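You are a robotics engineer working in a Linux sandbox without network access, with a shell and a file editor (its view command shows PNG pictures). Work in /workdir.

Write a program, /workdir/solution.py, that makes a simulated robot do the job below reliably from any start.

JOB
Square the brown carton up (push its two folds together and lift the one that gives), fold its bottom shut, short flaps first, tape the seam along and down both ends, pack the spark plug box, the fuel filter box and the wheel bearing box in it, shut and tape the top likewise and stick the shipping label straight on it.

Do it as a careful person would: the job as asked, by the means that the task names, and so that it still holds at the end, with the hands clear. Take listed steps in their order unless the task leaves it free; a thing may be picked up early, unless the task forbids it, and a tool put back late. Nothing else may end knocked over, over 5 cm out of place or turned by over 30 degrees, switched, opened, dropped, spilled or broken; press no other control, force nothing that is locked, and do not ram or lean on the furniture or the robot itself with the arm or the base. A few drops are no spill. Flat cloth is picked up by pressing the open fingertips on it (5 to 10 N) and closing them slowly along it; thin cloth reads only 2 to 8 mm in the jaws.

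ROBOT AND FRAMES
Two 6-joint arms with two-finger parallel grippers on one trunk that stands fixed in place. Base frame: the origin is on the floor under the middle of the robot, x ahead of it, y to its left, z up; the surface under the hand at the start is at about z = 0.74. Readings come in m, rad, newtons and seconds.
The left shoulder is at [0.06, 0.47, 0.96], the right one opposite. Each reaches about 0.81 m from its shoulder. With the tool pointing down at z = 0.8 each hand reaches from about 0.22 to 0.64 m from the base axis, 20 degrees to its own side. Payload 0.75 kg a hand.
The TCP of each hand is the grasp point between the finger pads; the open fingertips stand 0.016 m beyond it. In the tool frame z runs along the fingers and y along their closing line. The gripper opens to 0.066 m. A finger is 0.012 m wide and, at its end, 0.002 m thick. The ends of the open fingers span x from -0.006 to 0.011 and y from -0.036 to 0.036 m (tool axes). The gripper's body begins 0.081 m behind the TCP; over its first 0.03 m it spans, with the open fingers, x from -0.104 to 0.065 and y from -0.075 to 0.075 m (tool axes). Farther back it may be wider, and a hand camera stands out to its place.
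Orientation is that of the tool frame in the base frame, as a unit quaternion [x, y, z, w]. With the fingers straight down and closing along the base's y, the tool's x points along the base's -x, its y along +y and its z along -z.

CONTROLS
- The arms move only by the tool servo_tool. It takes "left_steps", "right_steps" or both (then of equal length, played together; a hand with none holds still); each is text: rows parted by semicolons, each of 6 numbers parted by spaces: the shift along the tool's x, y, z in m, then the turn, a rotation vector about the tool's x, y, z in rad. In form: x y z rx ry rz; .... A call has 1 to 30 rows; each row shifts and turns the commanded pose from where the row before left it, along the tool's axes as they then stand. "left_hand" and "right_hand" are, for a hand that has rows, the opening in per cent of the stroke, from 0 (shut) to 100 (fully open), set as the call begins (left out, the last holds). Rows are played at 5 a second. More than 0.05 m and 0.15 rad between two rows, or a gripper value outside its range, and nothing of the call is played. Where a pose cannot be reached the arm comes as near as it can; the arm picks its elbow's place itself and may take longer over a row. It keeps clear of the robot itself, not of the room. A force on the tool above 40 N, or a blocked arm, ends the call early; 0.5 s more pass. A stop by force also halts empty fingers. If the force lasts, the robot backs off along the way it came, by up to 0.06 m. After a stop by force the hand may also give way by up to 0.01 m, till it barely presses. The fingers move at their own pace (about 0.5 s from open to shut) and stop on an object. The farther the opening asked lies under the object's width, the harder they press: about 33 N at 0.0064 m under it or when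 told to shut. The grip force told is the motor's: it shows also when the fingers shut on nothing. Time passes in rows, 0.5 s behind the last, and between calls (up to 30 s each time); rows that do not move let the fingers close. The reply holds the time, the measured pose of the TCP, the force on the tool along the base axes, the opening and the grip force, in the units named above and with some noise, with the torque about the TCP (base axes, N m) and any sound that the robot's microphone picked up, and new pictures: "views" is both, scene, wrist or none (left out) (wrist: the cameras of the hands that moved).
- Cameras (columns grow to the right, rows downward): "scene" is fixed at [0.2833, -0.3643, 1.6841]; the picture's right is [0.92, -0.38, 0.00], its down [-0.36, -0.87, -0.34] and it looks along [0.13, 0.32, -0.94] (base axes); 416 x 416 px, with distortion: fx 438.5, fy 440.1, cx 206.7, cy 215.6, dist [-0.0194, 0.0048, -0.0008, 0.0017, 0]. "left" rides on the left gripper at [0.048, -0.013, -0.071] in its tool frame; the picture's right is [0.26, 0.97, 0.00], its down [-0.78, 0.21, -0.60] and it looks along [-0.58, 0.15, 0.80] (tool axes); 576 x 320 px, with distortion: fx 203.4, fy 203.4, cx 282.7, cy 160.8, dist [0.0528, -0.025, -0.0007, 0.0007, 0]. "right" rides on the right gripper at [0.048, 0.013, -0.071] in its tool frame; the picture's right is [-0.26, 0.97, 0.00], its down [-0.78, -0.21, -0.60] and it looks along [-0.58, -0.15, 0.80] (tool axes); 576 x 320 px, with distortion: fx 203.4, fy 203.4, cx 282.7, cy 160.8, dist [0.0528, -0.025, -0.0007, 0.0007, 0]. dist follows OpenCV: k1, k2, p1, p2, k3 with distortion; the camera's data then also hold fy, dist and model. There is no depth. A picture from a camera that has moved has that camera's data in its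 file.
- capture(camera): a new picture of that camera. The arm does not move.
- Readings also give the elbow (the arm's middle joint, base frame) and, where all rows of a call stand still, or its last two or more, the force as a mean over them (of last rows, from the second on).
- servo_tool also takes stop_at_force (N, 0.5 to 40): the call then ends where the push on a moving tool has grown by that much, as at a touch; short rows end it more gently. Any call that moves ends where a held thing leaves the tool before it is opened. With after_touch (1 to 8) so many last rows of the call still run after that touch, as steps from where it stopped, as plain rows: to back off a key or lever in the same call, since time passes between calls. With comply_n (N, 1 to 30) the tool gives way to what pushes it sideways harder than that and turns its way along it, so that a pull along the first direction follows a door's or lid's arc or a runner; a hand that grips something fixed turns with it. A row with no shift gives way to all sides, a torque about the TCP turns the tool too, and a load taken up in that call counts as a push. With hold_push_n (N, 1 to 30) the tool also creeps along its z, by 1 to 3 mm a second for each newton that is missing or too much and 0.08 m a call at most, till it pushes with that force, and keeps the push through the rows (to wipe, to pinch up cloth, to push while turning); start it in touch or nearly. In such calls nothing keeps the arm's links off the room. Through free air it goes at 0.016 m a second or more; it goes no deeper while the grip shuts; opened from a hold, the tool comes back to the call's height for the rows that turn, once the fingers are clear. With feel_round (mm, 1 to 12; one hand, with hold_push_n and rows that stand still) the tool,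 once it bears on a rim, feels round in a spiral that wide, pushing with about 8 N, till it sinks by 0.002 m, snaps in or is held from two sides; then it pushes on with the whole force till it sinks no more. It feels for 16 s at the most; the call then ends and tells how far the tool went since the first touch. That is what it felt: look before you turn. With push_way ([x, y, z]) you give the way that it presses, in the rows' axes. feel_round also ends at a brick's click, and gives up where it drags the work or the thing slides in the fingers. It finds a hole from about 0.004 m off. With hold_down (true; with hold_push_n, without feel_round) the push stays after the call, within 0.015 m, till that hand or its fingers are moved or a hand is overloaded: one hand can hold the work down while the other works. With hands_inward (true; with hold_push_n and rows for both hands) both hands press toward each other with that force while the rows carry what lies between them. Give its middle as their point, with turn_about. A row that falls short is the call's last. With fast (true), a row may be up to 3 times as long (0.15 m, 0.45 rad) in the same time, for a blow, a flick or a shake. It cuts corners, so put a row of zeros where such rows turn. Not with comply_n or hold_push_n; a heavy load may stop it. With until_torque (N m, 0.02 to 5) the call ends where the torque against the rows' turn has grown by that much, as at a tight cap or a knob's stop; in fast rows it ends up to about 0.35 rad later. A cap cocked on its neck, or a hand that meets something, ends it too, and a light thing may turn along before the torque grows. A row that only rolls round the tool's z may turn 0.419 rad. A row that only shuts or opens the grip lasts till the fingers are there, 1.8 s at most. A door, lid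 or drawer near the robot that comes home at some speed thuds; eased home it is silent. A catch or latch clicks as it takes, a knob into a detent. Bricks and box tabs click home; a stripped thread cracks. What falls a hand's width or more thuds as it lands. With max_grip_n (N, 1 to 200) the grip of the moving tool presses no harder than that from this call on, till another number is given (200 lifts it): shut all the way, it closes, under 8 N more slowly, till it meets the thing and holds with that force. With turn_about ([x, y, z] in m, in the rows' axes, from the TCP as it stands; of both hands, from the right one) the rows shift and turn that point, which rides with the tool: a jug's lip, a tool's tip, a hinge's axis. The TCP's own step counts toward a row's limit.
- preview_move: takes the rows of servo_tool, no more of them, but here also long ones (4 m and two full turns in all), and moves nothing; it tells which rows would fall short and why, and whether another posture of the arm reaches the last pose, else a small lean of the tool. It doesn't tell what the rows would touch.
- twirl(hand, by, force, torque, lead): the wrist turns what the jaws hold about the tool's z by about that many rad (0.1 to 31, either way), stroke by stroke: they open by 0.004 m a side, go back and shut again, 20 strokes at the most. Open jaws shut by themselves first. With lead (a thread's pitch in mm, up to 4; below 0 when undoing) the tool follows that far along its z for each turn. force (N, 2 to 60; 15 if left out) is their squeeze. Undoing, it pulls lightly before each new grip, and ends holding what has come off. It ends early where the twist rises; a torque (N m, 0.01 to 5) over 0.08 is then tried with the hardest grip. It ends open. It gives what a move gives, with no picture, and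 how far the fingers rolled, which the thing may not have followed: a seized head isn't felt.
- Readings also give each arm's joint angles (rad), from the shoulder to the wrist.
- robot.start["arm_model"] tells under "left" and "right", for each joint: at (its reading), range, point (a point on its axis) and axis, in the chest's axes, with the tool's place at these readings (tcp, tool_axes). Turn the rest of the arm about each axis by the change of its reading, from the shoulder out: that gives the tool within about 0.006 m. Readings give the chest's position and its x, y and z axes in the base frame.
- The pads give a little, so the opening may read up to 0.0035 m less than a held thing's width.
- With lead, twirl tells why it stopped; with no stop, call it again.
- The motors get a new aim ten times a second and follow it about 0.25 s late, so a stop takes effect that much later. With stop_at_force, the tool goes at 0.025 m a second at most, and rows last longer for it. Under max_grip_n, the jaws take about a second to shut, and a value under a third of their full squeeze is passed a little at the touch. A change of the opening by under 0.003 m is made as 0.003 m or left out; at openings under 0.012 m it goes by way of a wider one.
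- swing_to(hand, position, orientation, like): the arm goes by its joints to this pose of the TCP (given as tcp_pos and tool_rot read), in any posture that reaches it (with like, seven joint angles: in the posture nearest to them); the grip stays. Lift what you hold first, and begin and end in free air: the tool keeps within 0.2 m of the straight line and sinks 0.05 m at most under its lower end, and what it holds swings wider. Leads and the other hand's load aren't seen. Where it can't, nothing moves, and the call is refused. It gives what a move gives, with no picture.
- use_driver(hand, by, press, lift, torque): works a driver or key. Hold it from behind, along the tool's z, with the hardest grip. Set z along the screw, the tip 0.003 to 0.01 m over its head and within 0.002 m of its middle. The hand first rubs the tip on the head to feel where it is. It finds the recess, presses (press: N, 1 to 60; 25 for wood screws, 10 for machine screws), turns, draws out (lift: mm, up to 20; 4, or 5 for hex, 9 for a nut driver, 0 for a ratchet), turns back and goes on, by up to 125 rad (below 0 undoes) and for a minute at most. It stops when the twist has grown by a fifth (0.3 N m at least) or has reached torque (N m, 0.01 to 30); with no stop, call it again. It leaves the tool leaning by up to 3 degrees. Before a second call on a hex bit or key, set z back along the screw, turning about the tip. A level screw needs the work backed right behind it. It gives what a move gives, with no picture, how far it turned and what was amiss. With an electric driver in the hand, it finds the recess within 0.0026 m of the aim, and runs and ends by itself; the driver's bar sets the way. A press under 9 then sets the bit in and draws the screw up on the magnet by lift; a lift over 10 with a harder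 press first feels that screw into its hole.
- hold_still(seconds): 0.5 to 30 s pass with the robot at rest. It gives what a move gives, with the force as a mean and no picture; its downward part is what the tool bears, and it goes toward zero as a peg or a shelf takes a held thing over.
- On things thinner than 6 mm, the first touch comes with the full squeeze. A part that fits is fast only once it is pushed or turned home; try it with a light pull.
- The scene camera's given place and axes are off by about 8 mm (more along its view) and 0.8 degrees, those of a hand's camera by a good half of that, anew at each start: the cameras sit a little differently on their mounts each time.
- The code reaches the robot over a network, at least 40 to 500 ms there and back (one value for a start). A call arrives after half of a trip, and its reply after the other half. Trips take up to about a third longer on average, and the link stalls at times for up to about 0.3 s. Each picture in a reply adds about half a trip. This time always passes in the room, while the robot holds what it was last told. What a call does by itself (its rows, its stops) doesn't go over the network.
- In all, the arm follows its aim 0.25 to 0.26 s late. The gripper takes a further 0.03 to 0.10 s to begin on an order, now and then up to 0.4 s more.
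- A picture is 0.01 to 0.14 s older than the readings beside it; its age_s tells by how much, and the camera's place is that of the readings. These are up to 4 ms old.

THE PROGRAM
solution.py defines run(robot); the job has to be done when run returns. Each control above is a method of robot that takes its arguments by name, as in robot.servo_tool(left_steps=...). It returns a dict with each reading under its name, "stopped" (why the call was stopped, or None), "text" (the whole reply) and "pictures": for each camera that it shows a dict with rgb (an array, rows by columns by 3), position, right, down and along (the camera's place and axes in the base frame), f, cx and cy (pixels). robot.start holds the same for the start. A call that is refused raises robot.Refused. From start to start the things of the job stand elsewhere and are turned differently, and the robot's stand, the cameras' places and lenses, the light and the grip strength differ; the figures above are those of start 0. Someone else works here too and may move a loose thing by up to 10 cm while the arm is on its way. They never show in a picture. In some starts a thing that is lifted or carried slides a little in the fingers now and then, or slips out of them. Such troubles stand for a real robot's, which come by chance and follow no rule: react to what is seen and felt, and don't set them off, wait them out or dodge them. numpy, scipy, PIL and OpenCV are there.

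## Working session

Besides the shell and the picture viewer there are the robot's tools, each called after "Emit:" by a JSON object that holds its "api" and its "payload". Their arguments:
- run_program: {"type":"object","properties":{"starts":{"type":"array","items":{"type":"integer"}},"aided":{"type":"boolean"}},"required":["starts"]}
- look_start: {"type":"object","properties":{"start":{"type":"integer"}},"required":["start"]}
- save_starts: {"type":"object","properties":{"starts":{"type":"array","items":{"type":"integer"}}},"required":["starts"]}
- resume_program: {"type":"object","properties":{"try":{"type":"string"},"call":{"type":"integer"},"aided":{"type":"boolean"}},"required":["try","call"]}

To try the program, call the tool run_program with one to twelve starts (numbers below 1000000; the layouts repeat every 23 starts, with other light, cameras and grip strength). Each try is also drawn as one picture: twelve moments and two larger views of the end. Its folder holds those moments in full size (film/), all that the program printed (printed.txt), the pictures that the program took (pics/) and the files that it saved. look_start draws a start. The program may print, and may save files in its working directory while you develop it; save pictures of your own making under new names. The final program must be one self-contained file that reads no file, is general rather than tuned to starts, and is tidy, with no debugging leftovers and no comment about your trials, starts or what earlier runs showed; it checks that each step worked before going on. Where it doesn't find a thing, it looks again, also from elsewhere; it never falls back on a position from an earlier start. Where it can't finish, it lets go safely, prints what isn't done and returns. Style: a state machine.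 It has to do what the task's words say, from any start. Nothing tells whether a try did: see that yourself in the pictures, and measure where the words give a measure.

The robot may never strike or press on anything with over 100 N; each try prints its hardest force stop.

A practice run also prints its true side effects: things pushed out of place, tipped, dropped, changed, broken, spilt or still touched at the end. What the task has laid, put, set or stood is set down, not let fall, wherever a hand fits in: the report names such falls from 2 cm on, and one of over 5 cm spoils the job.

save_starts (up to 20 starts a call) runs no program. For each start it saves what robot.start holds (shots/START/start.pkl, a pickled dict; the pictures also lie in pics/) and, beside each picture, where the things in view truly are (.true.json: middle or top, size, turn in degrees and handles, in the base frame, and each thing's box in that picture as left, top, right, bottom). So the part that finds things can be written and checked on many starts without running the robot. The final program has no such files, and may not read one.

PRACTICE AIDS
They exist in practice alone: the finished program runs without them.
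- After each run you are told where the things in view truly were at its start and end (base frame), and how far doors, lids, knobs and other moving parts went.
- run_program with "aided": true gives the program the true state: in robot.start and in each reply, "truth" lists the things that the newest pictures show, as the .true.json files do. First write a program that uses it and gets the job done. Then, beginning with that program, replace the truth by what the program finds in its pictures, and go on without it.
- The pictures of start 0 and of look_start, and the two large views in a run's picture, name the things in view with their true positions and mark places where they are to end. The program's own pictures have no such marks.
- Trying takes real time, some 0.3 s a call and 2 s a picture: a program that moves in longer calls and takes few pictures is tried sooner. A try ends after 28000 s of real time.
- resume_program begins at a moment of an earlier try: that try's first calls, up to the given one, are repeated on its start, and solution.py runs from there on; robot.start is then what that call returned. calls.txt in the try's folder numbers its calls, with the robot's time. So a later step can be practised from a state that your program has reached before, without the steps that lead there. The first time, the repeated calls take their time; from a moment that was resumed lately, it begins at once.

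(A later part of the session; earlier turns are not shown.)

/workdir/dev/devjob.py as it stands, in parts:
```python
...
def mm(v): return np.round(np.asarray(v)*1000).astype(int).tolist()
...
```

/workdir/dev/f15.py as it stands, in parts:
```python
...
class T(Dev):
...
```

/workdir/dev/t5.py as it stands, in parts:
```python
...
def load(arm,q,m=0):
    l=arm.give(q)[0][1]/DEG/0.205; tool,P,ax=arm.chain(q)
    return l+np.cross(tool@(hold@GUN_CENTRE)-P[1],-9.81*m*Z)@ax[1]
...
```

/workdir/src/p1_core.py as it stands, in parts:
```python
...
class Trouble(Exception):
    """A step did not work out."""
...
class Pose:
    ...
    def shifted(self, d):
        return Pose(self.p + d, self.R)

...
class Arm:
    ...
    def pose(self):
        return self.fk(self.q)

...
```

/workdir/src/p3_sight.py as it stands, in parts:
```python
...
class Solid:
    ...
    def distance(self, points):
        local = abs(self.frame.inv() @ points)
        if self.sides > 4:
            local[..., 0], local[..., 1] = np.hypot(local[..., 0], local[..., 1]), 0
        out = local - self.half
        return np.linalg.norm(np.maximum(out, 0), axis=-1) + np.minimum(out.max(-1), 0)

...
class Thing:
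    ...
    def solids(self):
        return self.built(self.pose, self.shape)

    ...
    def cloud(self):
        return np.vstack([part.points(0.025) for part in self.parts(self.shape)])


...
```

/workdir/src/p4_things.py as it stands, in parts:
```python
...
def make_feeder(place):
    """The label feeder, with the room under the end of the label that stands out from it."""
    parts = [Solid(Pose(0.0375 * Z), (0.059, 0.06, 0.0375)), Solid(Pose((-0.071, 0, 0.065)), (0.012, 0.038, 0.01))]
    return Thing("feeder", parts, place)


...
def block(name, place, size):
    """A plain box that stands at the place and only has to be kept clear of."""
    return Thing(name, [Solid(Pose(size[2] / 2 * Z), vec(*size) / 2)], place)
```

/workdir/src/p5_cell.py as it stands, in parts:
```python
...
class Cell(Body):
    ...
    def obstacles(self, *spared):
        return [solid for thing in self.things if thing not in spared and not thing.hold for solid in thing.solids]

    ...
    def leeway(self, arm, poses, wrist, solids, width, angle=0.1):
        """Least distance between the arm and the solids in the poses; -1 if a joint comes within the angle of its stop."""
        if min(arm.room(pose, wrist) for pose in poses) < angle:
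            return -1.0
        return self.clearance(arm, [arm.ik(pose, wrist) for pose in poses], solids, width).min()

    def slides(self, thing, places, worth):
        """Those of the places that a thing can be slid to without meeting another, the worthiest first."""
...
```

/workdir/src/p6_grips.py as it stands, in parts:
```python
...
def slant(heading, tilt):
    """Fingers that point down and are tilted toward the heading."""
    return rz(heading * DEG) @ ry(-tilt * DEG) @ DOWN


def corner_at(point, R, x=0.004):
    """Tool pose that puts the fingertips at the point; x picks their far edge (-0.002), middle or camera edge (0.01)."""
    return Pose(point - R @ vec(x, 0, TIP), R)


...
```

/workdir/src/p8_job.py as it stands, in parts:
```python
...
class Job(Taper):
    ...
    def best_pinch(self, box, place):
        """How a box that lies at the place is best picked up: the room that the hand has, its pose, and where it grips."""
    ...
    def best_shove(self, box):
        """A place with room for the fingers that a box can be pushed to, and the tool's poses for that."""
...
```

```bash
cd /workdir; cat src/p4_things.py; cat dev/t73.py; cat dev/f14.py; cat dev/devjob.py
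```

```text
# ---------------------------------------------------------------- the things of the job

CARD = (TAN, ORANGE, WHITE)
END, SIDE, SHEET = 0.1115, 0.077, 0.00175        # middles of the carton's end and side walls; half the card's thickness
SHORT_HINGE, LONG_HINGE, FLAP = 0.0465, 0.0505, 0.075
LID = LONG_HINGE + SHEET                         # outer face of the shut long flaps
NEAR, FAR, LEFT, RIGHT = range(1, 5)             # where the upper flaps' angles stand in the carton's shape


class Carton(Thing):
    """The squared carton: x runs along the seam, z toward the end that is being worked on.

    Its shape is the shear, then the inward angles of the four upper and of the four lower flaps.
    """

    taped = False                                # whether tape holds the upper flaps

    def __init__(self, pose, shape):
        super().__init__("carton", None, pose, 0.008)
        self.shape = np.array(shape, float)

    @property
    def spread(self):
        if self.pose.R[2, 2] < 0.5:
            return 0.02, 0.02, 0.003, 0.08, 0, 0.1, 0.08
        return (0.02, 0.02, 0, 0, 0, 0.1, 0.02) + (0 if self.taped else 0.2,) * 4

    def parts(self, shape):
        shear = shape[0]
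        across = SIDE * (rz(shear) @ Y)
        walls = ((-END * X, math.pi + shear, SIDE, SHORT_HINGE), (END * X, shear, SIDE, SHORT_HINGE),
                 (across, math.pi / 2, END, LONG_HINGE), (-across, -math.pi / 2, END, LONG_HINGE))
        walls = [(Pose(middle, rz(yaw)), width, hinge) for middle, yaw, width, hinge in walls]
        parts = [Solid(wall, (SHEET, width + SHEET, hinge), CARD) for wall, width, hinge in walls]
        for up, angles in ((1, shape[1:5]), (-1, shape[5:])):
            for (wall, width, hinge), angle in zip(walls, angles):
                frame = wall @ Pose(up * hinge * Z, ry(-up * angle)) @ Pose(up * FLAP / 2 * Z)
                parts.append(Solid(frame, (SHEET, width - 0.0045, FLAP / 2), CARD))
        return parts

    def stood(self, place, pitch):
        """Its pose when it is tipped about its y by the pitch and just touches the table at the place."""
        R = place.R @ ry(pitch * DEG)
        depth = -min((part.points(1.0) @ R[2]).min() for part in self.parts(self.shape))
        return Pose((*place.p[:2], TABLE + depth), R)


def make_tube(crease):
    """The opened carton as it springs back while it lies on an end wall that starts from this crease."""
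    rise, shear = 78 * DEG, -12 * DEG
    return Carton(crease @ Pose(END * (rx(rise) @ Y) - SIDE * Y + SHEET * Z, rx(shear) @ ry(-90 * DEG)), [shear] + [0] * 8)


def make_flat_carton(place):
    return Thing("flat carton", [Solid(Pose(0.0055 * Z), (0.1245, 0.1825, 0.004), CARD)], place, 0.012)


def make_box(name, size, colours):
    return Thing(name, [Solid(Pose(), vec(*size) / 2, colours)], Pose((0, 0, BOARD_TOP + size[2] / 2)), 0.003)


def make_gun():
    """The tape gun: its frame lies in the roller, x away from the handle, y toward the roll, z along the roller."""
    parts = [Solid(Pose((-0.2295, 0.033, 0)), (0.0645, 0.0103, 0.016), (RED,)),
             Solid(Pose((-0.106, 0.06, 0)), (0.036, 0.036, 0.0245), (RED,), 24),
             Solid(Pose((-0.106, 0.06, 0)), (0.053, 0.053, 0.024), (ORANGE, RED), 24),
             Solid(flat(-0.033, 0.034, -61 * DEG), (0.045, 0.0003, 0.024), (ORANGE, TAN)),
             Solid(Pose(), (0.012, 0.012, 0.027), sides=12),
             Solid(Pose((-0.124, 0.047, -0.0275)), (0.054, 0.029, 0.0015)),
             Solid(flat(-0.045, 0.028, -32 * DEG, -0.0275), (0.05, 0.016, 0.0015))]
    return Thing("tape gun", parts, Pose((0, 0, BOARD_TOP + 0.029)), 0.004)


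def make_label():
    return Thing("label", [Solid(Pose(), (0.057, 0.038, 0.0002), (WHITE,))], Pose((0, 0, BOARD_TOP + 0.075)), 0.005)


def make_feeder(place):
    """The label feeder, with the room under the end of the label that stands out from it."""
    parts = [Solid(Pose(0.0375 * Z), (0.059, 0.06, 0.0375)), Solid(Pose((-0.071, 0, 0.065)), (0.012, 0.038, 0.01))]
    return Thing("feeder", parts, place)


def make_leaflet():
    """The leaflet on its stand; its frame lies in its lower edge."""
    sheet = Pose(R=ry(30 * DEG)) @ Pose(0.152 * Z)
    return Thing("leaflet", [Solid(sheet, (0.001, 0.21, 0.152), (WHITE, TAN))], Pose((0, 0, TABLE)), 0.015)


def block(name, place, size):
    """A plain box that stands at the place and only has to be kept clear of."""
    return Thing(name, [Solid(Pose(size[2] / 2 * Z), vec(*size) / 2)], place)
from rect import *
def world(run,ck):
    j,n=pickle.load(open(glob.glob('/workdir/runs/%s/ck_*_%s.pkl'%(run,ck))[0],'rb'))
    return j
for run in sys.argv[1:]:
  for which in (0,1,2):
    f=sorted(glob.glob('/workdir/runs/%s/ck_*_fetch_box.pkl'%run))[0]; j,n=pickle.load(open(f,'rb'))
    F=j.feeder.pose; j.things.remove(j.feeder); j.feeder=make_feeder(F); j.things.append(j.feeder)
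    for b in j.boxes[:which]: j.things.remove(b)
    box=j.boxes[which]; half=box.fixed[0].half; home=box.pose; L=F.inv()@home.p
    print(run,box.name,'home gap %.0f'%(1000*j.best_pinch(box,home)[0]))
    if not which: continue
    for g in (0,0.008,0.018,0.03):
        row=[]
        for y in L[1]+np.array([-0.04,0,0.04]):
            box.pose=Pose(F@vec(-0.055-g-half[1],y,L[2]),home.R); t0=time.time()
            if j.best_pinch(box,box.pose)[0]>0: row.append('free'); continue
            try: goal,P=j.best_shove(box); row.append('%s z%s %.0fs'%(mm(F.R.T@(goal.p-box.pose.p))[:2],np.round(P[0].R[:,2],1).tolist(),time.time()-t0))
            except Trouble: row.append('NONE %.0fs'%(time.time()-t0))
        print('  g',g,' | '.join(row))
from devjob import *
class T(Dev):
    def shove(s,box,way):
        r=s.right; s.find(box,[r],swing=1.5); n=np.linalg.norm(way)
        hd=round(math.atan2(*(way@box.pose.R)[1::-1])/DEG/90)*90
        P=[shoving(box.pose,box.fixed[0].half,hd,0,x) for x in (-0.012,n,n-0.01)]
        s.travel({r:r.posture(P[0].back(0.07),1)},right_hand=21); s.anchor(r); s.move({r:P[0]},speed=0.05); s.settle(r); s.move({r:P[1:]},speed=0.03); s.move({r:P[2].back(0.07)})
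        box.pose=box.pose.shifted(way); say('goal',mm(box.pose.p)); s.find(box,[r],swing=1.5)
    def fetch_box(s):
        if not getattr(s,'shoved',0):
            s.shoved=1; red,green,blue=s.boxes; F=s.feeder.pose; loc=lambda b:F.inv()@b.pose.p
            s.shove(green,F.R@X*(-0.059-0.018-0.007-loc(green)[0]))
            s.shove(red,F.R@Y*0.04)
            s.shove(red,F.R@X*(loc(blue)[0]-0.024-0.013-0.008-loc(red)[0]))
        return super().fetch_box()
    def free_box(s): s.t0=time.time(); return super().free_box()
    def best_slide(s,t,places,worth):
        g=super().best_slide(t,places,worth); say('slide',mm(g.p-t.pose.p),'worth %.4f'%worth(g),'%.1fs'%(time.time()-s.t0)); return g
def run(robot): go(robot,lambda s:s.state=='fold_short',recover=2,cls=T)
"""Dev(Machine): logs, checkpoints per state (ck_<n>_<state>.pkl), resumes by clock+joints."""
from harness import *
import load
def mm(v): return np.round(np.asarray(v)*1000).astype(int).tolist()
def dg(v): return np.round(np.asarray(v)/DEG).astype(int).tolist()
def true_carton(T):
    g=lambda n:T.get(('brown carton '+n).strip())
    W={n:vec(*g(n)['centre']) for n in ('','back wall','left wall','right wall') if g(n)}
    fl=' '.join('%s%s%.0f'%(w[2][0].upper(),w[3][0],t['now']) for n,t in sorted(T.items()) for w in [n.split()] if n.endswith('flap') and abs(t['now'])>3)
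    if len(W)<3: return 'walls %d %s'%(len(W),fl)
    for a,b,c,d in (('','back wall','left wall','right wall'),('left wall','right wall','','back wall')):
        for a,b in ((a,b),(b,a)):
            if a not in W: W[a]=W[c]+W[d]-W[b]
    c=np.mean(list(W.values()),0); x=W['left wall']-W['right wall']; y=W['']-W['back wall']
    s=math.asin(np.clip(unit(x)@unit(y),-1,1))/DEG
    if abs(unit(x)[2])>0.03 or abs(unit(y)[2])>0.03: fl+=' rise%.0f/%.0f'%(math.asin(unit(x)[2])/DEG,math.asin(unit(y)[2])/DEG)
    if abs(unit(x)[2])<0.5: h=wrap(math.atan2(x[1],x[0]),math.pi)/DEG
    else: h=wrap(math.atan2(y[1],y[0])-math.pi/2,math.pi)/DEG
    return 'TRUE %s h%.1f s%.1f %s'%(mm(c),h,s,fl)
class Dev(Machine):
    STOP=None; RECOVER=False; QUIET=False
    def fit(s,thing,views):
        before=thing.pose; got=[]; real=load.refine
        def spy(*a,**k): r=real(*a,**k); got.append(r); got.append((thing.pose,thing.shape)); return r
        load.refine=spy
        try: ok=super().fit(thing,views)
        finally: load.refine=real
        if s.state!='take_stock' or not ok:
            (sh,n),(P,S)=got[:2]; d,a=before.gap(P); T=s.robot.fresh; t=''
            if thing.name=='carton': t='%s %s'%(dg(S[:5]),true_carton(T))
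            else:
                nm={'flat carton':'brown carton','tape gun':'red tape gun','label':'shipping label'}.get(thing.name,thing.name)
                tt=[v for k,v in T.items() if k.endswith(nm)]
                if tt: t='TRUE %s y%.0f'%(mm(tt[0]['centre']),tt[0]['yaw'])
            say(' %d fit %s %s v%d %.2f/%d d%.0f,%.1f %s h%.1f %s'%(s.robot.n,thing.name[:6],'ok' if ok else 'NO',len(views),sh,n,d*1000,a/DEG,mm(P.p),math.atan2(-P.R[0,1],P.R[1,1])/DEG,t))
        return ok
    def expect(s,arms,within,trouble):
        if max(a.miss for a in arms)>0.55*within:
            say(' %d exp %s: %s'%(s.robot.n,trouble[:22],' '.join('%s%s F%s'%(a.name[0],mm(a.pose.p-a.target.p),np.round(a.force).astype(int).tolist()) for a in arms)))
        super().expect(arms,within,trouble)
    def gauge(s,arm,*spread):
        before=arm.held.hold; super().gauge(arm,*spread); G=arm.pose@before; t=s.robot.fresh.get('red tape gun')
        if arm.held is s.gun: tr=gun_off(G,true_gun(t,G)) if t else ''
        else:
            t=[v for k,v in s.robot.fresh.items() if k.endswith(arm.held.name)]
            tr='%s yaw%.0f tilt%.0f'%(mm(G.inv()@vec(*t[0]['centre'])),wrap(t[0]['yaw']*DEG-G.yaw,math.pi/2)/DEG,t[0]['tilt']) if t else ''
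        say(' %d gauge'%s.robot.n,gun_off(G,arm.held.pose),dg(arm.held.shape),'TRUE',tr)
    def take_aim(s):
        super().take_aim(); t=s.robot.fresh.get('red tape gun'); G=s.left.pose@s.gun.hold
        say(' %d aim'%s.robot.n,gun_off(G,s.gun.pose),'TRUE',gun_off(G,true_gun(t,G)) if t else '')
    def roll(s,*st,**k):
        super().roll(*st,**k); t=s.robot.fresh.get('red tape gun'); K=s.carton.pose; G=s.left.pose@s.gun.hold
        if t: G=true_gun(t,G)
        k=K.inv()@G; say(' %d roll'%s.robot.n,[round(float(x),3) for x in st[-1]],'T' if t else 'm',mm(k.p),'lean %.0f ax %s'%(math.atan2(-k.R[0,0],-k.R[2,0])/DEG,dg(k.R[[0,2],2])),'r',mm(s.right.pose.p-s.right.target.p),'dw%.1f'%((s.left.width-s.handle_width)*1000))
    def tape_in(s,v):
        r=super().tape_in(v); keep=load.SEAM; d=np.arange(0.004,0.1,0.003); load.SEAM=np.r_[-END-SHEET-d,END+SHEET+d]
        try: f=super().tape_in(v).reshape(2,-1)
        finally: load.SEAM=keep
        if v.arm: say('  tape',v.arm.name[0],''.join('-.#'[int(x)+1] for x in r),'legs',[''.join('-.#'[int(x)+1] for x in row) for row in f if row.any()])
        return r
    TRACE={}
    def errs(s): return ' '.join('%s%s F%s'%(a.name[0],mm(a.pose.p-a.target.p),np.round(a.force).astype(int).tolist()) for a in s.both)
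    def follow(s,arms,grip,stations,**o):
        k,cams=s.TRACE.get(grip.__name__,(0,()))
        if not k: return super().follow(arms,grip,stations,**o)
        for i in range(0,len(stations),k):
            super().follow(arms,grip,stations[i:i+k],**o); e=s.errs()
            for c in cams: s.look(c)
            say(' %d tr'%s.robot.n,[round(float(x),3) for x in stations[i:i+k][-1] if np.isscalar(x)][:3],e,true_carton(s.robot.fresh))
    def checkpoint(s,name=None):
        if 'clock' not in s.robot.last: s.pause(0.5)
        px=s.robot; s.robot=None; e=px.last
        key=(round(e['clock'],2),tuple(np.round(s.left.q,3)),tuple(np.round(s.right.q,3)))
        fn='ck_%03d_%s.pkl'%(px.n,name or s.state); cls=s.__class__; s.__class__=Dev; pickle.dump((s,px.n),open(fn,'wb')); s.robot=px; s.__class__=cls
        with open('ck_index.txt','a') as f: f.write(json.dumps([key[0],key[1]+key[2],fn,px.n])+'\n')
    def step(s):
        if s.STOP and s.STOP(s): say('STOP before',s.state,s.end,'call',s.robot.n,'t%.0f'%s.robot.clock); s.state=None; return
        if s.robot.n: s.checkpoint()
        say('== %s %s call %d t%.0f'%(s.state,s.end,s.robot.n,s.robot.clock))
        super().step()
    def recover(s,trouble):
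        say('TROUBLE',s.state,s.end,'call',s.robot.n,trouble,[l.strip().split('/')[-1] for l in traceback.format_exc().splitlines() if '/src/p' in l][1:4])
        for c in ('scene','left','right'): s.look(c)
        say(true_carton(s.robot.fresh)); s.troubles=getattr(s,'troubles',0)+1
        if s.troubles>s.RECOVER: return None
        return super().recover(trouble)
def start(robot,cls=Dev):
    e=robot.start
    if e['clock']<0.5:
        px=Proxy(robot); j=cls(px); px.body=j; return j
    best=None
    for d,line in [(f.split('/')[-2],l) for f in sorted(glob.glob('/workdir/runs/*/ck_index.txt')) for l in open(f)]:
        t,q,fn,n=json.loads(line)
        qq=np.r_[np.delete(e['left_joint angles'],2),np.delete(e['right_joint angles'],2)] if 'left_joint angles' in e else np.array(q)
        miss=abs(t-e['clock'])+100*abs(qq-q).max()
        if best is None or miss<=best[0]: best=(miss,d,fn)
    j,n=pickle.load(open('/workdir/runs/%s/%s'%best[1:],'rb')); j.__class__=cls; j.troubles=0
    if 'blank' in j.__dict__ and j.carton is None: j.carton=j.blank
    if not hasattr(j,'undone'): j.visits=Counter(); j.undone=Machine(robot).undone
    px=Proxy(robot,n); j.robot=px; px.body=j; j.read(e); say('RESUMED',best); return j
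def go(robot,stop=None,recover=False,cls=Dev):
    try:
        j=start(robot,cls); cls.STOP=staticmethod(stop) if stop else None; cls.RECOVER=recover
        j.work(); say('END t%.0f wall %.0f calls %d'%(j.robot.clock,time.time()-j.robot.t0,j.robot.n),'undone',len(j.undone))
    except Exception: say(traceback.format_exc()[-1200:])
def true_gun(t,G):
    from scipy.optimize import least_squares
    def f(x):
        P=G@nudge(x)
        return np.r_[(P@vec(-0.141,0.05,0)-t['centre'])/0.0005,(P@vec(-0.234,0.033,0)-t['handles'][0])/0.0005,(math.acos(min(1,P.R[2,2]))/DEG-t['tilt'])/0.4,wrap(P.yaw-t['yaw']*DEG)/DEG/0.4*np.hypot(*P.R[:2,0]),x[3:]/0.1]
    return G@nudge(least_squares(f,np.zeros(6)).x)
def gun_off(G,P):
    D=G.inv()@P; return '%s %s'%(mm(D.p),np.round(rotvec(D.R)/DEG,1).tolist())
```

```bash
cd /workdir; cp -r src dev/src_bak_114; cat src/p1_core.py | sed -n 1,527p
```

```text
import itertools
import math
from collections import Counter
from contextlib import suppress
from functools import cached_property, lru_cache

import cv2
import numpy as np
from scipy.interpolate import make_interp_spline
from scipy.spatial.distance import cdist
from scipy.spatial.transform import Rotation

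DEG = math.pi / 180
X, Y, Z = np.eye(3)
DOWN = np.diag([-1.0, 1.0, -1.0])
TABLE = 0.74
BOARD_TOP = TABLE + 0.006
TIP = 0.016                      # fingertips beyond the TCP
STROKE = 0.066
UNCLEAR, MAT, TAN, RED, GREEN, BLUE, ORANGE, WHITE = range(8)      # colours; MAT is that of the table


class Trouble(Exception):
    """A step did not work out."""


class Lost(Trouble):
    """What the fingers held has left them."""


class Refusal(Trouble):
    """The robot did not take a call, and nothing has moved."""


# ---------------------------------------------------------------- geometry

def vec(*a):
    return np.array(a, float)


def unit(v):
    v = np.asarray(v, float)
    return v / np.linalg.norm(v)


def wrap(a, period=2 * math.pi):
    return (a + period / 2) % period - period / 2


def turn(v):
    """Rotation matrix of a rotation vector."""
    return cv2.Rodrigues(np.asarray(v, float).copy())[0]


def rotvec(R):
    return Rotation.from_matrix(R).as_rotvec()


def rx(a):
    c, s = math.cos(a), math.sin(a)
    return np.array([[1, 0, 0], [0, c, -s], [0, s, c]])


def ry(a):
    c, s = math.cos(a), math.sin(a)
    return np.array([[c, 0, s], [0, 1, 0], [-s, 0, c]])


def rz(a):
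    c, s = math.cos(a), math.sin(a)
    return np.array([[c, -s, 0], [s, c, 0], [0, 0, 1]])


def aim(z, x):
    """Rotation whose z is given and whose x lies as near to the given one as it can."""
    z = unit(z)
    x = unit(x - z * (z @ x))
    return np.column_stack([x, np.cross(z, x), z])


class Pose:
    def __init__(self, p=(0, 0, 0), R=None):
        self.p = np.array(p, float)
        self.R = np.eye(3) if R is None else np.array(R, float)

    def __matmul__(self, other):
        if isinstance(other, Pose):
            return Pose(self.p + self.R @ other.p, self.R @ other.R)
        return np.asarray(other, float) @ self.R.T + self.p

    def inv(self):
        return Pose(-self.R.T @ self.p, self.R.T)

    def shifted(self, d):
        return Pose(self.p + d, self.R)

    def back(self, d):
        return self.shifted(-d * self.R[:, 2])

    def toward(self, other, t):
        return Pose(self.p + t * (other.p - self.p), self.R @ turn(t * rotvec(self.R.T @ other.R)))

    def gap(self, other):
        return np.linalg.norm(other.p - self.p), np.linalg.norm(rotvec(self.R.T @ other.R))

    @property
    def yaw(self):
        return math.atan2(self.R[1, 0], self.R[0, 0])


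def nudge(v):
    return Pose(v[:3], turn(v[3:6]))


def flat(x, y, yaw, z=0.0):
    return Pose((x, y, z), rz(yaw))


def tip_at(p, R):
    """Pose of the TCP that puts the middle of the fingertips at p."""
    return Pose(p, R).back(TIP)


def lattice(low, high, step=0.02):
    axes = [np.linspace(a, b, math.ceil((b - a) / step) + 1) for a, b in zip(low, high)]
    return np.stack(np.meshgrid(*axes, indexing="ij"), -1).reshape(-1, 3)


def finger_points(width):
    """Points on the edges of both fingers, in the tool frame."""
    return np.array([(x, side * (width / 2 + y), TIP - 0.071 * t)
                     for t in np.linspace(0, 1, 8) for side in (1, -1)
                     for x in (-0.002 - 0.022 * t, 0.010 + 0.02 * t) for y in (0, 0.002 + 0.025 * t)])


HAND_BODY = np.vstack([lattice((-0.03, -0.075, -0.105), (0.03, 0.075, -0.075)),
                       lattice((0.04, -0.027, -0.09), (0.064, 0.027, -0.066)),
                       lattice((-0.11, -0.022, -0.14), (-0.06, 0.022, -0.09)),
                       lattice((-0.033, -0.033, -0.23), (0.033, 0.033, -0.105), 0.033)])


# ---------------------------------------------------------------- arms

class Arm:
    """Kinematics of one arm, with the errors that the survey finds in its readings."""

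    LIMITS = np.array([[-3.054, 3.054], [-1.815, 1.2217], [0.45, 3.106],
                       [-3.054, 3.054], [-1.83, 2.199], [-3.054, 3.054]])
    UPPER, FORE, HAND = vec(0.0596, 0, 0.3), 0.3, 0.1998
    SOFTNESS = vec(0.38, 0.205, 0.17, 0.68, 0.3, 3.5) * DEG        # per N m
    push = np.zeros(3)                                             # force that is to be exerted ...
    probe = TIP * Z                                                # ... by this point of the tool frame
    load = (0.0, np.zeros(3))                                      # mass and centre of what the hand carries

    def __init__(self, name):
        self.name = name
        self.side = 1 if name == "left" else -1
        self.shoulder = vec(0.06, 0.47 * self.side, 0.96)
        self.errors = np.zeros(18)        # joint zeros, place of the base, seat of the camera
        self.q = self.goal = self.sent = None
        self.width = STROKE
        self.drift = np.zeros(6)          # what the model of sag and friction misses
        self.slack = np.zeros(6)          # side of its friction that each joint rests on
        self.seat = None                  # pose of the hand's camera in the tool frame
        self.held = None                  # the thing in the fingers

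    def chain(self, q):
        """Nominal tool pose, and a point and the direction of each joint's axis."""
        s = -self.side
        R0 = rz(s * q[0])
        R1 = R0 @ ry(q[1])
        R2 = R1 @ ry(q[2])
        R3 = R2 @ rz(s * q[3])
        R4 = R3 @ ry(q[4])
        elbow = self.shoulder + R1 @ self.UPPER
        wrist = elbow + R2[:, 2] * self.FORE
        tool = Pose(wrist + R4[:, 2] * self.HAND, R4 @ rz(s * q[5]))
        points = np.array([self.shoulder, self.shoulder, elbow, wrist, wrist, wrist])
        axes = np.array([s * Z, R0[:, 1], R0[:, 1], s * R2[:, 2], R3[:, 1], s * R4[:, 2]])
        return tool, points, axes

    def base(self, errors):
        R = turn(errors[9:12])
        return Pose(self.shoulder + errors[6:9] - R @ self.shoulder, R)

    def fk(self, q, errors=None):
        errors = self.errors if errors is None else errors
        return self.base(errors) @ self.chain(q + errors[:6])[0]

    @property
    def wrist(self):
        """The way that the wrist is bent: 1 or -1."""
        return 1 if self.goal is None or self.goal[4] > 0 else -1

    def ik(self, pose, wrist=None):
        """Joint readings that put the tool at the pose, or None."""
        q = self.solve(self.base(self.errors).inv() @ pose, wrist or self.wrist)
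        return None if q is None else q - self.errors[:6]

    def solve(self, pose, wrist):
        s = -self.side
        w = pose.p - pose.R[:, 2] * self.HAND - self.shoulder
        upper, crook = np.linalg.norm(self.UPPER), math.atan2(self.UPPER[0], self.UPPER[2])
        c = (w @ w - upper ** 2 - self.FORE ** 2) / (2 * upper * self.FORE)
        if abs(c) > 1:
            return None
        bend, swing = math.acos(c), math.atan2(w[1], w[0])
        lean = (math.atan2(math.hypot(w[0], w[1]), w[2]) - crook
                - math.atan2(self.FORE * math.sin(bend), upper + self.FORE * c))
        M = (rz(swing) @ ry(lean + bend + crook)).T @ pose.R
        return vec(s * swing, lean, bend + crook, s * math.atan2(wrist * M[1, 2], wrist * M[0, 2]),
                   wrist * math.acos(min(1.0, max(-1.0, M[2, 2]))), s * math.atan2(wrist * M[2, 1], -wrist * M[2, 0]))

    def room(self, pose, wrist=None):
        """Angle left before the nearest joint stop or a straight wrist; below 0 if the pose is out of reach."""
        q = self.ik(pose, wrist)
        if q is None:
            return -1.0
        return min(abs(q[4]) - 0.12, *(q - self.LIMITS[:, 0]), *(self.LIMITS[:, 1] - q))

    def posture(self, pose, wrist):
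        if self.room(pose, wrist) < 0:
            raise Trouble(f"the {self.name} arm cannot reach {pose.p.round(3)}")
        return self.ik(pose, wrist)

    def bulk(self, q, width=None):
        """Points on the hand and its load, then on the axis of the forearm, with the radius at each."""
        tool, joints, _ = self.chain(q + self.errors[:6])
        hand = np.vstack([HAND_BODY, finger_points(self.width if width is None else width)]
                         + ([self.held.hold @ self.held.cloud] if self.held else []))
        points = self.base(self.errors) @ np.vstack([tool @ hand, np.linspace(joints[2], joints[3], 10)])
        return points, np.r_[np.zeros(len(hand)), 0.062, 0.058, 0.045, np.full(7, 0.035)]

    def give(self, q):
        """Sag and friction band of each joint, in rad."""
        tool, points, axes = self.chain(q)
        elbow, wrist = points[2], points[3]
        load = np.zeros(6)
        for mass, centre, borne in ((0.8, 0.3 * self.shoulder + 0.7 * elbow, 2),
                                    (0.73, 0.38 * elbow + 0.62 * wrist, 3),
                                    (0.72, wrist + tool.R @ vec(-0.01, 0, 0.069), 6)):
            moments = np.cross(centre - points[:borne], -9.81 * mass * Z)
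            load[:borne] += (moments * axes[:borne]).sum(1)
        sag = vec(0, 0.205, 0.103, 0.8, 0.7, 0) * DEG * load
        for point, force in ((self.probe, self.push), (self.load[1], 9.81 * self.load[0] * Z)):
            moments = -(np.cross(tool @ point - points, force) * axes).sum(1)
            sag, load = sag + self.SOFTNESS * moments, load + moments
        return sag, vec(0.18, 0.68 + 0.07 * abs(load[1]) + 0.05 * max(0, load[1] - 8), 0.5, 0.17, 0.3, 0.27) * DEG

    def command(self, q):
        """Nominal pose to ask for, so that the joints come to rest at q."""
        self.slack = np.clip(self.slack + (q - self.goal) / (0.25 * DEG), -1, 1)
        self.goal = q
        sag, band = self.give(q)
        return self.chain(q - sag + band * self.slack + self.drift)[0]

    @property
    def pose(self):
        return self.fk(self.q)

    @property
    def target(self):
        return self.fk(self.goal)

    @property
    def miss(self):
        return self.pose.gap(self.target)[0]


# ---------------------------------------------------------------- cameras

class View:
    """One picture with the pose of its camera."""

    def __init__(self, picture, arm=None, cast=(0, 0, 0)):
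        self.rgb = np.asarray(picture["rgb"])
        self.cast = cast                  # of brightness, red against green and green against blue, as logarithms
        self.focal = vec(picture["f"], picture.get("fy", picture["f"]))
        self.centre = vec(picture["cx"], picture["cy"])
        self.dist = np.asarray(picture.get("dist", np.zeros(5)), float)
        u, _, v = np.linalg.svd(np.column_stack([picture[k] for k in ("right", "down", "along")]))
        self.told = self.pose = Pose(picture["position"], u @ v)
        self.arm = arm
        if arm is not None:
            self.q, self.width = arm.q.copy(), arm.width
            self.seat = arm.seat = arm.chain(self.q)[0].inv() @ self.told

    def placed(self, errors):
        if self.arm is None:
            return self.told @ nudge(errors)
        return self.arm.fk(self.q, errors) @ self.seat @ nudge(errors[12:])

    def project(self, points):
        """Pixels of the points; those behind or far beside the camera land outside the picture."""
        local = (np.asarray(points, float).reshape(-1, 3) - self.pose.p) @ self.pose.R
        x, y = (local[:, :2] / np.maximum(local[:, 2:], 1e-4)).T
        r2 = np.minimum(x * x + y * y, 3.0)
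        k1, k2, p1, p2, k3 = self.dist
        gain = 1 + r2 * (k1 + r2 * (k2 + r2 * k3))
        uv = np.column_stack([x * gain + 2 * p1 * x * y + p2 * (r2 + 2 * x * x),
                              y * gain + 2 * p2 * x * y + p1 * (r2 + 2 * y * y)])
        uv[local[:, 2] < 0.005] = -1e4
        return np.clip(uv * self.focal + self.centre, -1e4, 1e4)

    def sights(self, uv):
        """Unit rays through the pixels, in the camera's frame."""
        K = np.array([[self.focal[0], 0, self.centre[0]], [0, self.focal[1], self.centre[1]], [0, 0, 1]])
        n = cv2.undistortPoints(np.asarray(uv, float).reshape(-1, 1, 2), K, self.dist).reshape(-1, 2)
        rays = np.column_stack([n, np.ones(len(n))])
        return rays / np.linalg.norm(rays, axis=1, keepdims=True)

    def on_level(self, uv, z):
        rays = self.sights(uv) @ self.pose.R.T
        return self.pose.p + rays * ((z - self.pose.p[2]) / rays[:, 2:])

    def shows(self, uv, margin=3):
        return ((uv > margin) & (uv < vec(*self.rgb.shape[1::-1]) - margin)).all(-1)

    @cached_property
    def smooth(self):
        return cv2.GaussianBlur(self.rgb.astype(np.float32), (0, 0), 1.0) + 4

    @property
    def tints(self):
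        """Logarithms of the brightness and of the ratios of red to green and of green to blue."""
        r, g, b = np.moveaxis(np.log(self.smooth), 2, 0)
        return np.stack([g, r - g, g - b], -1) - np.float32(self.cast)

    @cached_property
    def colours(self):
        light, rg, gb = np.moveaxis(self.tints, 2, 0)
        tests = {RED: (rg > 0.45) & (rg > gb + 0.25), ORANGE: (rg > 0.15) & (gb > 0.75),
                 GREEN: (rg < -0.33) & (gb > 0.15), BLUE: (rg < -0.15) & (gb < -0.25),
                 TAN: (rg > 0.03) & (gb > 0.15), MAT: (rg < -0.075) & (abs(gb - 0.09) < 0.17) & (light > 3.8),
                 WHITE: (abs(rg) < 0.09) & (abs(gb) < 0.14) & (light > 4.85)}
        return (np.select(list(tests.values()), list(tests)) * (light > 3.4)).astype(np.uint8)

    @cached_property
    def slopes(self):
        """Slopes of the three colour channels, along the rows and down the columns."""
        return [cv2.Sobel(np.log(self.smooth + 30), cv2.CV_32F, i, 1 - i) / 8 for i in (1, 0)]


def pick(image, uv, how=cv2.INTER_LINEAR):
    """What the image holds at the pixels, which come as rows of pixels."""
    uv = uv.astype(np.float32)
    return cv2.remap(image, uv[..., 0], uv[..., 1], how)


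# ---------------------------------------------------------------- motion

class Body:
    """Moves the arms along paths of true tool poses and takes pictures."""

    ROW = 0.2

    def __init__(self, robot):
        self.robot = robot
        self.left, self.right = Arm("left"), Arm("right")
        self.arms = {"left": self.left, "right": self.right}
        self.scene_errors = np.zeros(6)
        self.casts = {camera: np.zeros(3) for camera in ("scene", "left", "right")}
        self.heard = []
        self.read(robot.start)
        for arm in self.arms.values():
            self.reset(arm)

    def read(self, reply):
        for line in reply.get("text", "").splitlines():
            if line.startswith("heard:"):
                self.heard += [sound.strip() for sound in line[6:].split(",")]
        for name, arm in self.arms.items():
            if name + "_tcp_pos" not in reply:
                continue
            arm.width = float(reply[name + "_grip_width"])
            arm.force = np.array(reply[name + "_ft_force"], float)
            arm.q = np.delete(np.array(reply[name + "_joint angles"], float), 2)
        return reply

    def call(self, control, **arguments):
        try:
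            return self.read(getattr(self.robot, control)(**arguments))
        except self.robot.Refused as refusal:
            raise Refusal(f"{control} was refused: {refusal}")

    @staticmethod
    def reset(arm):
        arm.drift, arm.slack, arm.push = np.zeros(6), np.zeros(6), np.zeros(3)
        arm.goal = arm.q.copy()
        arm.sent = arm.command(arm.goal)

    def look(self, camera):
        picture = self.call("capture", camera=camera)
        picture = picture["pictures"][camera] if "pictures" in picture else picture
        view = View(picture, self.arms.get(camera), self.casts[camera])
        view.pose = view.placed(self.scene_errors if view.arm is None else view.arm.errors)
        return view

    def swing(self, arm, q):
        """Goes by the joints, in free air. This also fixes where the commanded pose is."""
        before, arm.goal = (arm.goal, arm.slack), arm.q.copy()
        asked = arm.command(q)
        try:
            reply = self.call("swing_to", hand=arm.name, position=asked.p.tolist(),
                              orientation=Rotation.from_matrix(asked.R).as_quat().tolist(),
                              like=np.insert(q, 2, 0.0).tolist())
        except Refusal:
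            arm.goal, arm.slack = before
            raise
        arm.sent = asked
        self.check(reply, [arm])

    def check(self, reply, arms):
        if reply.get("stopped"):
            for arm in arms:
                self.reset(arm)
            raise (Lost if "left the tool" in reply["stopped"] else Trouble)(f"the move was stopped: {reply['stopped']}")

    def play(self, joints, push=None, **options):
        """Plays rows of joint readings; joints maps each moving arm to its rows, push to its force at their end or at each."""
        count = len(next(iter(joints.values())))
        ramps = {arm: force if np.ndim(force) == 2 else np.linspace(arm.push, force, count + 1)[1:]
                 for arm, force in (push or {}).items()}
        joints = {**{arm: [arm.goal] * count for arm in ramps}, **joints}
        rows = {arm: [] for arm in joints}
        for n, stations in enumerate(zip(*joints.values())):
            steps = {}
            for arm, q in zip(joints, stations):
                if arm in ramps:
                    arm.push = ramps[arm][n]
                asked = arm.command(q)
                steps[arm], arm.sent = arm.sent.inv() @ asked, asked
            gaps = np.array([Pose().gap(step) for step in steps.values()])
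            parts = max(1, math.ceil((gaps / (0.049, 0.148)).max()))
            for arm, step in steps.items():
                spin = rotvec(step.R) / parts
                rows[arm] += [np.r_[turn(-i * spin) @ step.p / parts, spin] for i in range(parts)]
        for first in range(0, len(next(iter(rows.values()))), 30):
            texts = {arm.name + "_steps": "; ".join(" ".join(f"{v:.6f}" for v in row) for row in part[first:first + 30])
                     for arm, part in rows.items()}
            self.check(self.call("servo_tool", views="none", **texts, **options), joints)

    def move(self, paths, speed=0.12, spin=0.5, push=None, **options):
        """Follows straight lines through the poses; paths maps each moving arm to as many of them."""
        paths = {arm: [path] if isinstance(path, Pose) else list(path) for arm, path in paths.items()}
        joints = {arm: [] for arm in paths}
        last = {arm: arm.target for arm in paths}
        arrivals = [0]
        for goals in zip(*paths.values()):
            gaps = [last[arm].gap(goal) for arm, goal in zip(paths, goals)]
            count = max(1, *(math.ceil(max(d / speed, a / spin) / self.ROW - 1e-6) for d, a in gaps))
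            for arm, goal in zip(paths, goals):
                for i in range(1, count + 1):
                    pose = last[arm].toward(goal, i / count)
                    q = arm.ik(pose)
                    if arm.room(pose) < 0 or abs(q - (joints[arm] or [arm.goal])[-1]).max() > 1.0:
                        raise Trouble(f"the {arm.name} arm cannot follow a path near {pose.p.round(3)}")
                    joints[arm].append(q)
                last[arm] = goal
            arrivals.append(arrivals[-1] + count)
        push = {arm: force if np.ndim(force) == 1 else make_interp_spline(arrivals, [arm.push, *force], 1)(
            np.arange(arrivals[-1]) + 1) for arm, force in (push or {}).items()}
        self.play(joints, push, **options)

    def follow(self, arms, grip, stations, **options):
        """Moves through the poses, and exerts the forces, that grip gives for an arm's side and each station."""
        plans = {arm: [grip(arm.side, *station) for station in stations] for arm in arms}
        self.move({arm: [pose for pose, _ in plan] for arm, plan in plans.items()},
                  push={arm: [force for _, force in plan] for arm, plan in plans.items()}, **options)

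    @staticmethod
    def expect(arms, within, trouble):
        """Checks that the hands have got to where they were sent."""
        if any(arm.miss > within for arm in arms):
            raise Trouble(trouble)

    def pause(self, seconds):
        self.call("hold_still", seconds=seconds)

    def sweep(self, routes, **options):
        """Goes straight through joint space; routes maps each moving arm to the postures it passes."""
        for arm in routes:
            arm.drift = np.zeros(6)
        self.play(self.paced(routes), **options)

    def paced(self, routes):
        """As many rows of joint readings for each arm, from where it is through the postures of its route."""
        timed = {}
        for arm, route in routes.items():
            stops = [arm.goal, *np.reshape(route, (-1, 6))]
            fine = np.vstack([arm.goal] + [np.linspace(a, b, 13)[1:] for a, b in zip(stops, stops[1:])])
            poses = [arm.fk(q) for q in fine]
            gaps = np.column_stack([[a.gap(b) for a, b in zip(poses, poses[1:])], abs(np.diff(fine, axis=0)).max(1)])
            paces = (0.14, 0.5, 0.9) if arm.held else (0.22, 0.68, 1.2)
            timed[arm] = np.r_[0, np.cumsum((gaps / paces).max(1) + 1e-6)], fine
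        count = math.ceil(max(times[-1] for times, _ in timed.values()) / self.ROW)
        return {arm: make_interp_spline(times, fine, 1)(np.linspace(0, times[-1], count + 1)[1:])
                for arm, (times, fine) in timed.items()}

    def settle(self, *arms, within=0.0015, tries=3):
        """Takes up what sag and friction have left, in free air."""
        self.expect(arms, 0.011, "a hand is held up by something")
        for _ in range(tries):
            off = [arm for arm in arms if arm.miss > within]
            if not off:
                return
            for arm in off:
                miss = arm.goal - arm.q
                far = abs(miss) > 0.12 * DEG
                onward = far & (np.sign(miss) * arm.slack > 0.5)
                arm.drift += np.where(onward, 1.0, 0.6 * far) * miss
                arm.slack = np.where(far, np.sign(miss), arm.slack)
            self.play({arm: [arm.goal] for arm in off})

    def press(self, push, rows=4):
        """Changes the force that the fingertips exert where they are."""
        for arm, force in push.items():
            before, sag = arm.push, arm.give(arm.goal)[0]
            arm.push = force
            arm.slack = np.clip(arm.slack + (sag - arm.give(arm.goal)[0]) / (0.25 * DEG), -1, 1)
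            arm.push = before
        self.play({arm: [arm.goal] * rows for arm in push}, push)

    def grip(self, arm, width, force=200):
        """Sets the opening and waits for the fingers."""
        self.play({arm: [arm.goal] * 3}, max_grip_n=force,
                  **{arm.name + "_hand": float(np.clip(100 * width / STROKE, 0, 100))})
```

```bash
cd /workdir/dev; cat > t74.py <<'E'
"""coverage of free_box plans over random displacements"""
from rect import *
def hooking(edge,x,z): return edge@corner_at(vec(x,0,z),slant(0,60),0.01)
def best_pull(self,box):
    right,half,board=self.right,box.fixed[0].half,self.spares_board.solids[0]
    pulls={}
    for side,way in itertools.product(range(4),np.arange(0.025,0.1,0.015)):
        edge=box.pose@Pose(R=rz(side*math.pi/2))@Pose((half[side%2],0,half[2]))
        place=box.pose.shifted(-way*edge.R[:,0])
        gap=self.best_pinch(box,place)[0]
        if gap>0.002:
            overhang=np.clip(board.distance(place@box.cloud[box.cloud[:,2]<0]).max()/4,0,0.008)
            st=((-0.05,0.03),(-0.02,0.005),(0.007,0.004),(0.007,-0.002),(0.007-way,-0.002),(-0.008-way,0.03))
            pulls[place]=min(gap,0.012)-overhang-0.03*way,[hooking(edge,*s) for s in st],min(0.035,2*half[1-side%2]-0.014)
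    why=[]
    for place in self.slides(box,pulls,lambda p:pulls[p][0]):
        _,poses,w=pulls[place]
        for wrist in (-1,1):
            a=self.leeway(right,poses,wrist,self.obstacles(box,self.feeder),w); b=self.leeway(right,poses,wrist,self.feeder.solids,w)
            if a>0 and b>-0.009: return place,wrist
            why.append((round(a*1000),round(b*1000)))
    raise Trouble('%d %s'%(len(pulls),sorted(set(why))[-3:]))
rng=np.random.default_rng(int(sys.argv[1])); tot=Counter()
for run in sys.argv[2:]:
  for which in (0,1,2):
    f=sorted(glob.glob('/workdir/runs/%s/ck_*_fetch_box.pkl'%run))[0]; j,n=pickle.load(open(f,'rb'))
    F=j.feeder.pose; j.things.remove(j.feeder); j.feeder=make_feeder(F); j.things.append(j.feeder)
    for b in j.boxes[:which]: j.things.remove(b)
    box=j.boxes[which]; home=box.pose; board=j.spares_board.solids[0]; k=0
    real=block('f',F,(0.102,0.104,0.075)).solids+[s for b in j.boxes[which+1:] for s in b.solids]
    while k<14:
        a=rng.uniform(0,6.28); P=Pose(home.p+rng.uniform(0.05,0.1)*vec(math.cos(a),math.sin(a),0),rz(rng.uniform(-.2,.2))@home.R)
        if min(s.distance(P@box.cloud).min() for s in real)<0.005 or board.distance(P@box.cloud[box.cloud[:,2]<0]).max()>0.025: continue
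        k+=1; box.pose=P; tot['all']+=1
        g=j.best_pinch(box,P)[0]
        if g>=0: continue
        tot['cramped']+=1; t0=time.time()
        try: pl,w=best_pull(j,box); A='pull %s w%d'%(mm(F.R.T@(pl.p-P.p))[:2],w); tot['pull']+=1
        except Trouble as e: A='nopull %s'%e
        t1=time.time()
        try: pl,_=j.best_shove(box); B='push %s'%mm(F.R.T@(pl.p-P.p))[:2]; tot['push']+=1
        except Trouble: B='nopush'
        tot['none']+=A[0]=='n' and B[0]=='n'
        print(run[4:],box.name[:5],mm(F.inv()@P.p)[:2],'gap',round(g*1000),'fd',round(1000*real[0].distance(P@box.cloud).min()),A,'|',B,'%.1f %.1f'%(t1-t0,time.time()-t1),flush=True)
print(dict(tot))
E
ls -d ../runs/108_* ../runs/107_*; (timeout 550 python3 t74.py 1 108_start24 108_start26 108_start28 108_start31 > /tmp/a.txt 2>&1 &  timeout 550 python3 t74.py 2 108_start34 108_start38 108_start39 107_start4 > /tmp/b.txt 2>&1; wait); cat /tmp/a.txt /tmp/b.txt | cut -c1-170
```

```text
../runs/107_start0
../runs/107_start10
../runs/107_start14
../runs/107_start18
../runs/107_start19
../runs/107_start4
../runs/107_start6
../runs/107_start9
../runs/108_start24
../runs/108_start26
../runs/108_start28
../runs/108_start31
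../runs/108_start34
../runs/108_start36
../runs/108_start38
../runs/108_start39
Traceback (most recent call last):
  File "/workdir/dev/t74.py", line 26, in <module>
    f=sorted(glob.glob('/workdir/runs/%s/ck_*_fetch_box.pkl'%run))[0]; j,n=pickle.load(open(f,'rb'))
      ~~~~~~~~~~~~~~~~~~~~~~~~~~~~~~~~~~~~~~~~~~~~~~~~~~~~~~~~~~~~^^^
IndexError: list index out of range
start34 spark [-196, 78] gap -1 fd 129 nopull 14 [(-9, 90), (-4, 32), (-2, 90)] | push [-13, 33] 0.4 9.2
start34 fuel  [-100, -6] gap -9 fd 29 pull [-55, -3] w-1 | push [10, 65] 0.3 4.5
start34 fuel  [-99, -61] gap -7 fd 31 pull [-40, -2] w-1 | push [15, 125] 0.3 3.0
start34 fuel  [-75, -62] gap -12 fd 7 nopull 7 [(-1000, -1000), (1, -13)] | nopush 0.4 4.6
start34 fuel  [-95, -50] gap -7 fd 22 pull [-55, 5] w-1 | push [10, 110] 0.3 4.8
start34 fuel  [-102, -56] gap -5 fd 34 pull [-40, 0] w-1 | push [23, 139] 0.2 3.5
start34 wheel [-86, 58] gap -8 fd 9 nopull 10 [(-1000, -1000), (-21, -7), (2, -12)] | push [-3, 35] 0.7 2.7
start34 wheel [-141, 127] gap 0 fd 84 pull [-9, -69] w-1 | push [94, -12] 0.6 6.9
start34 wheel [-182, 119] gap -1 fd 118 pull [-5, -40] w-1 | push [-80, -4] 0.6 7.1
start38 fuel  [-91, -18] gap -8 fd 19 pull [-55, -6] w-1 | nopush 0.3 2.8
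start38 fuel  [-103, -31] gap -8 fd 33 pull [-40, -3] w-1 | nopush 0.2 2.8
start38 fuel  [-104, -40] gap -1 fd 34 pull [-55, 1] w-1 | nopush 0.2 2.4
start39 fuel  [-98, -50] gap -7 fd 26 pull [-55, 5] w-1 | nopush 0.2 2.3
start39 fuel  [-99, 7] gap -9 fd 28 pull [-55, -3] w-1 | nopush 0.2 4.0
start39 fuel  [-95, -42] gap -6 fd 23 pull [-55, 5] w-1 | nopush 0.3 3.2
start39 fuel  [-101, -31] gap -9 fd 29 pull [-39, -6] w-1 | nopush 0.3 2.4
start39 fuel  [-92, 16] gap -9 fd 22 nopull 10 [(-1000, -1000)] | nopush 0.3 3.5
start39 fuel  [-106, 5] gap -8 fd 36 pull [-40, 2] w-1 | push [-20, -78] 0.3 3.6
start4 fuel  [-95, -62] gap -7 fd 26 nopull 5 [(-1000, -1000), (-6, -3)] | nopush 0.3 4.7
start4 fuel  [-85, -21] gap -13 fd 10 pull [-69, 12] w-1 | push [-2, 80] 0.3 3.3
start4 fuel  [-87, -76] gap -11 fd 14 nopull 4 [(-1000, -1000), (-19, 0)] | nopush 0.3 4.7
start4 fuel  [-121, 4] gap -4 fd 51 pull [-25, 1] w-1 | push [-21, -93] 0.3 5.4
start4 wheel [-87, 70] gap -1 fd 12 pull [-25, 0] w-1 | push [0, 20] 0.6 3.7
{'all': 168, 'cramped': 23, 'push': 12, 'none': 4, 'pull': 17}
```

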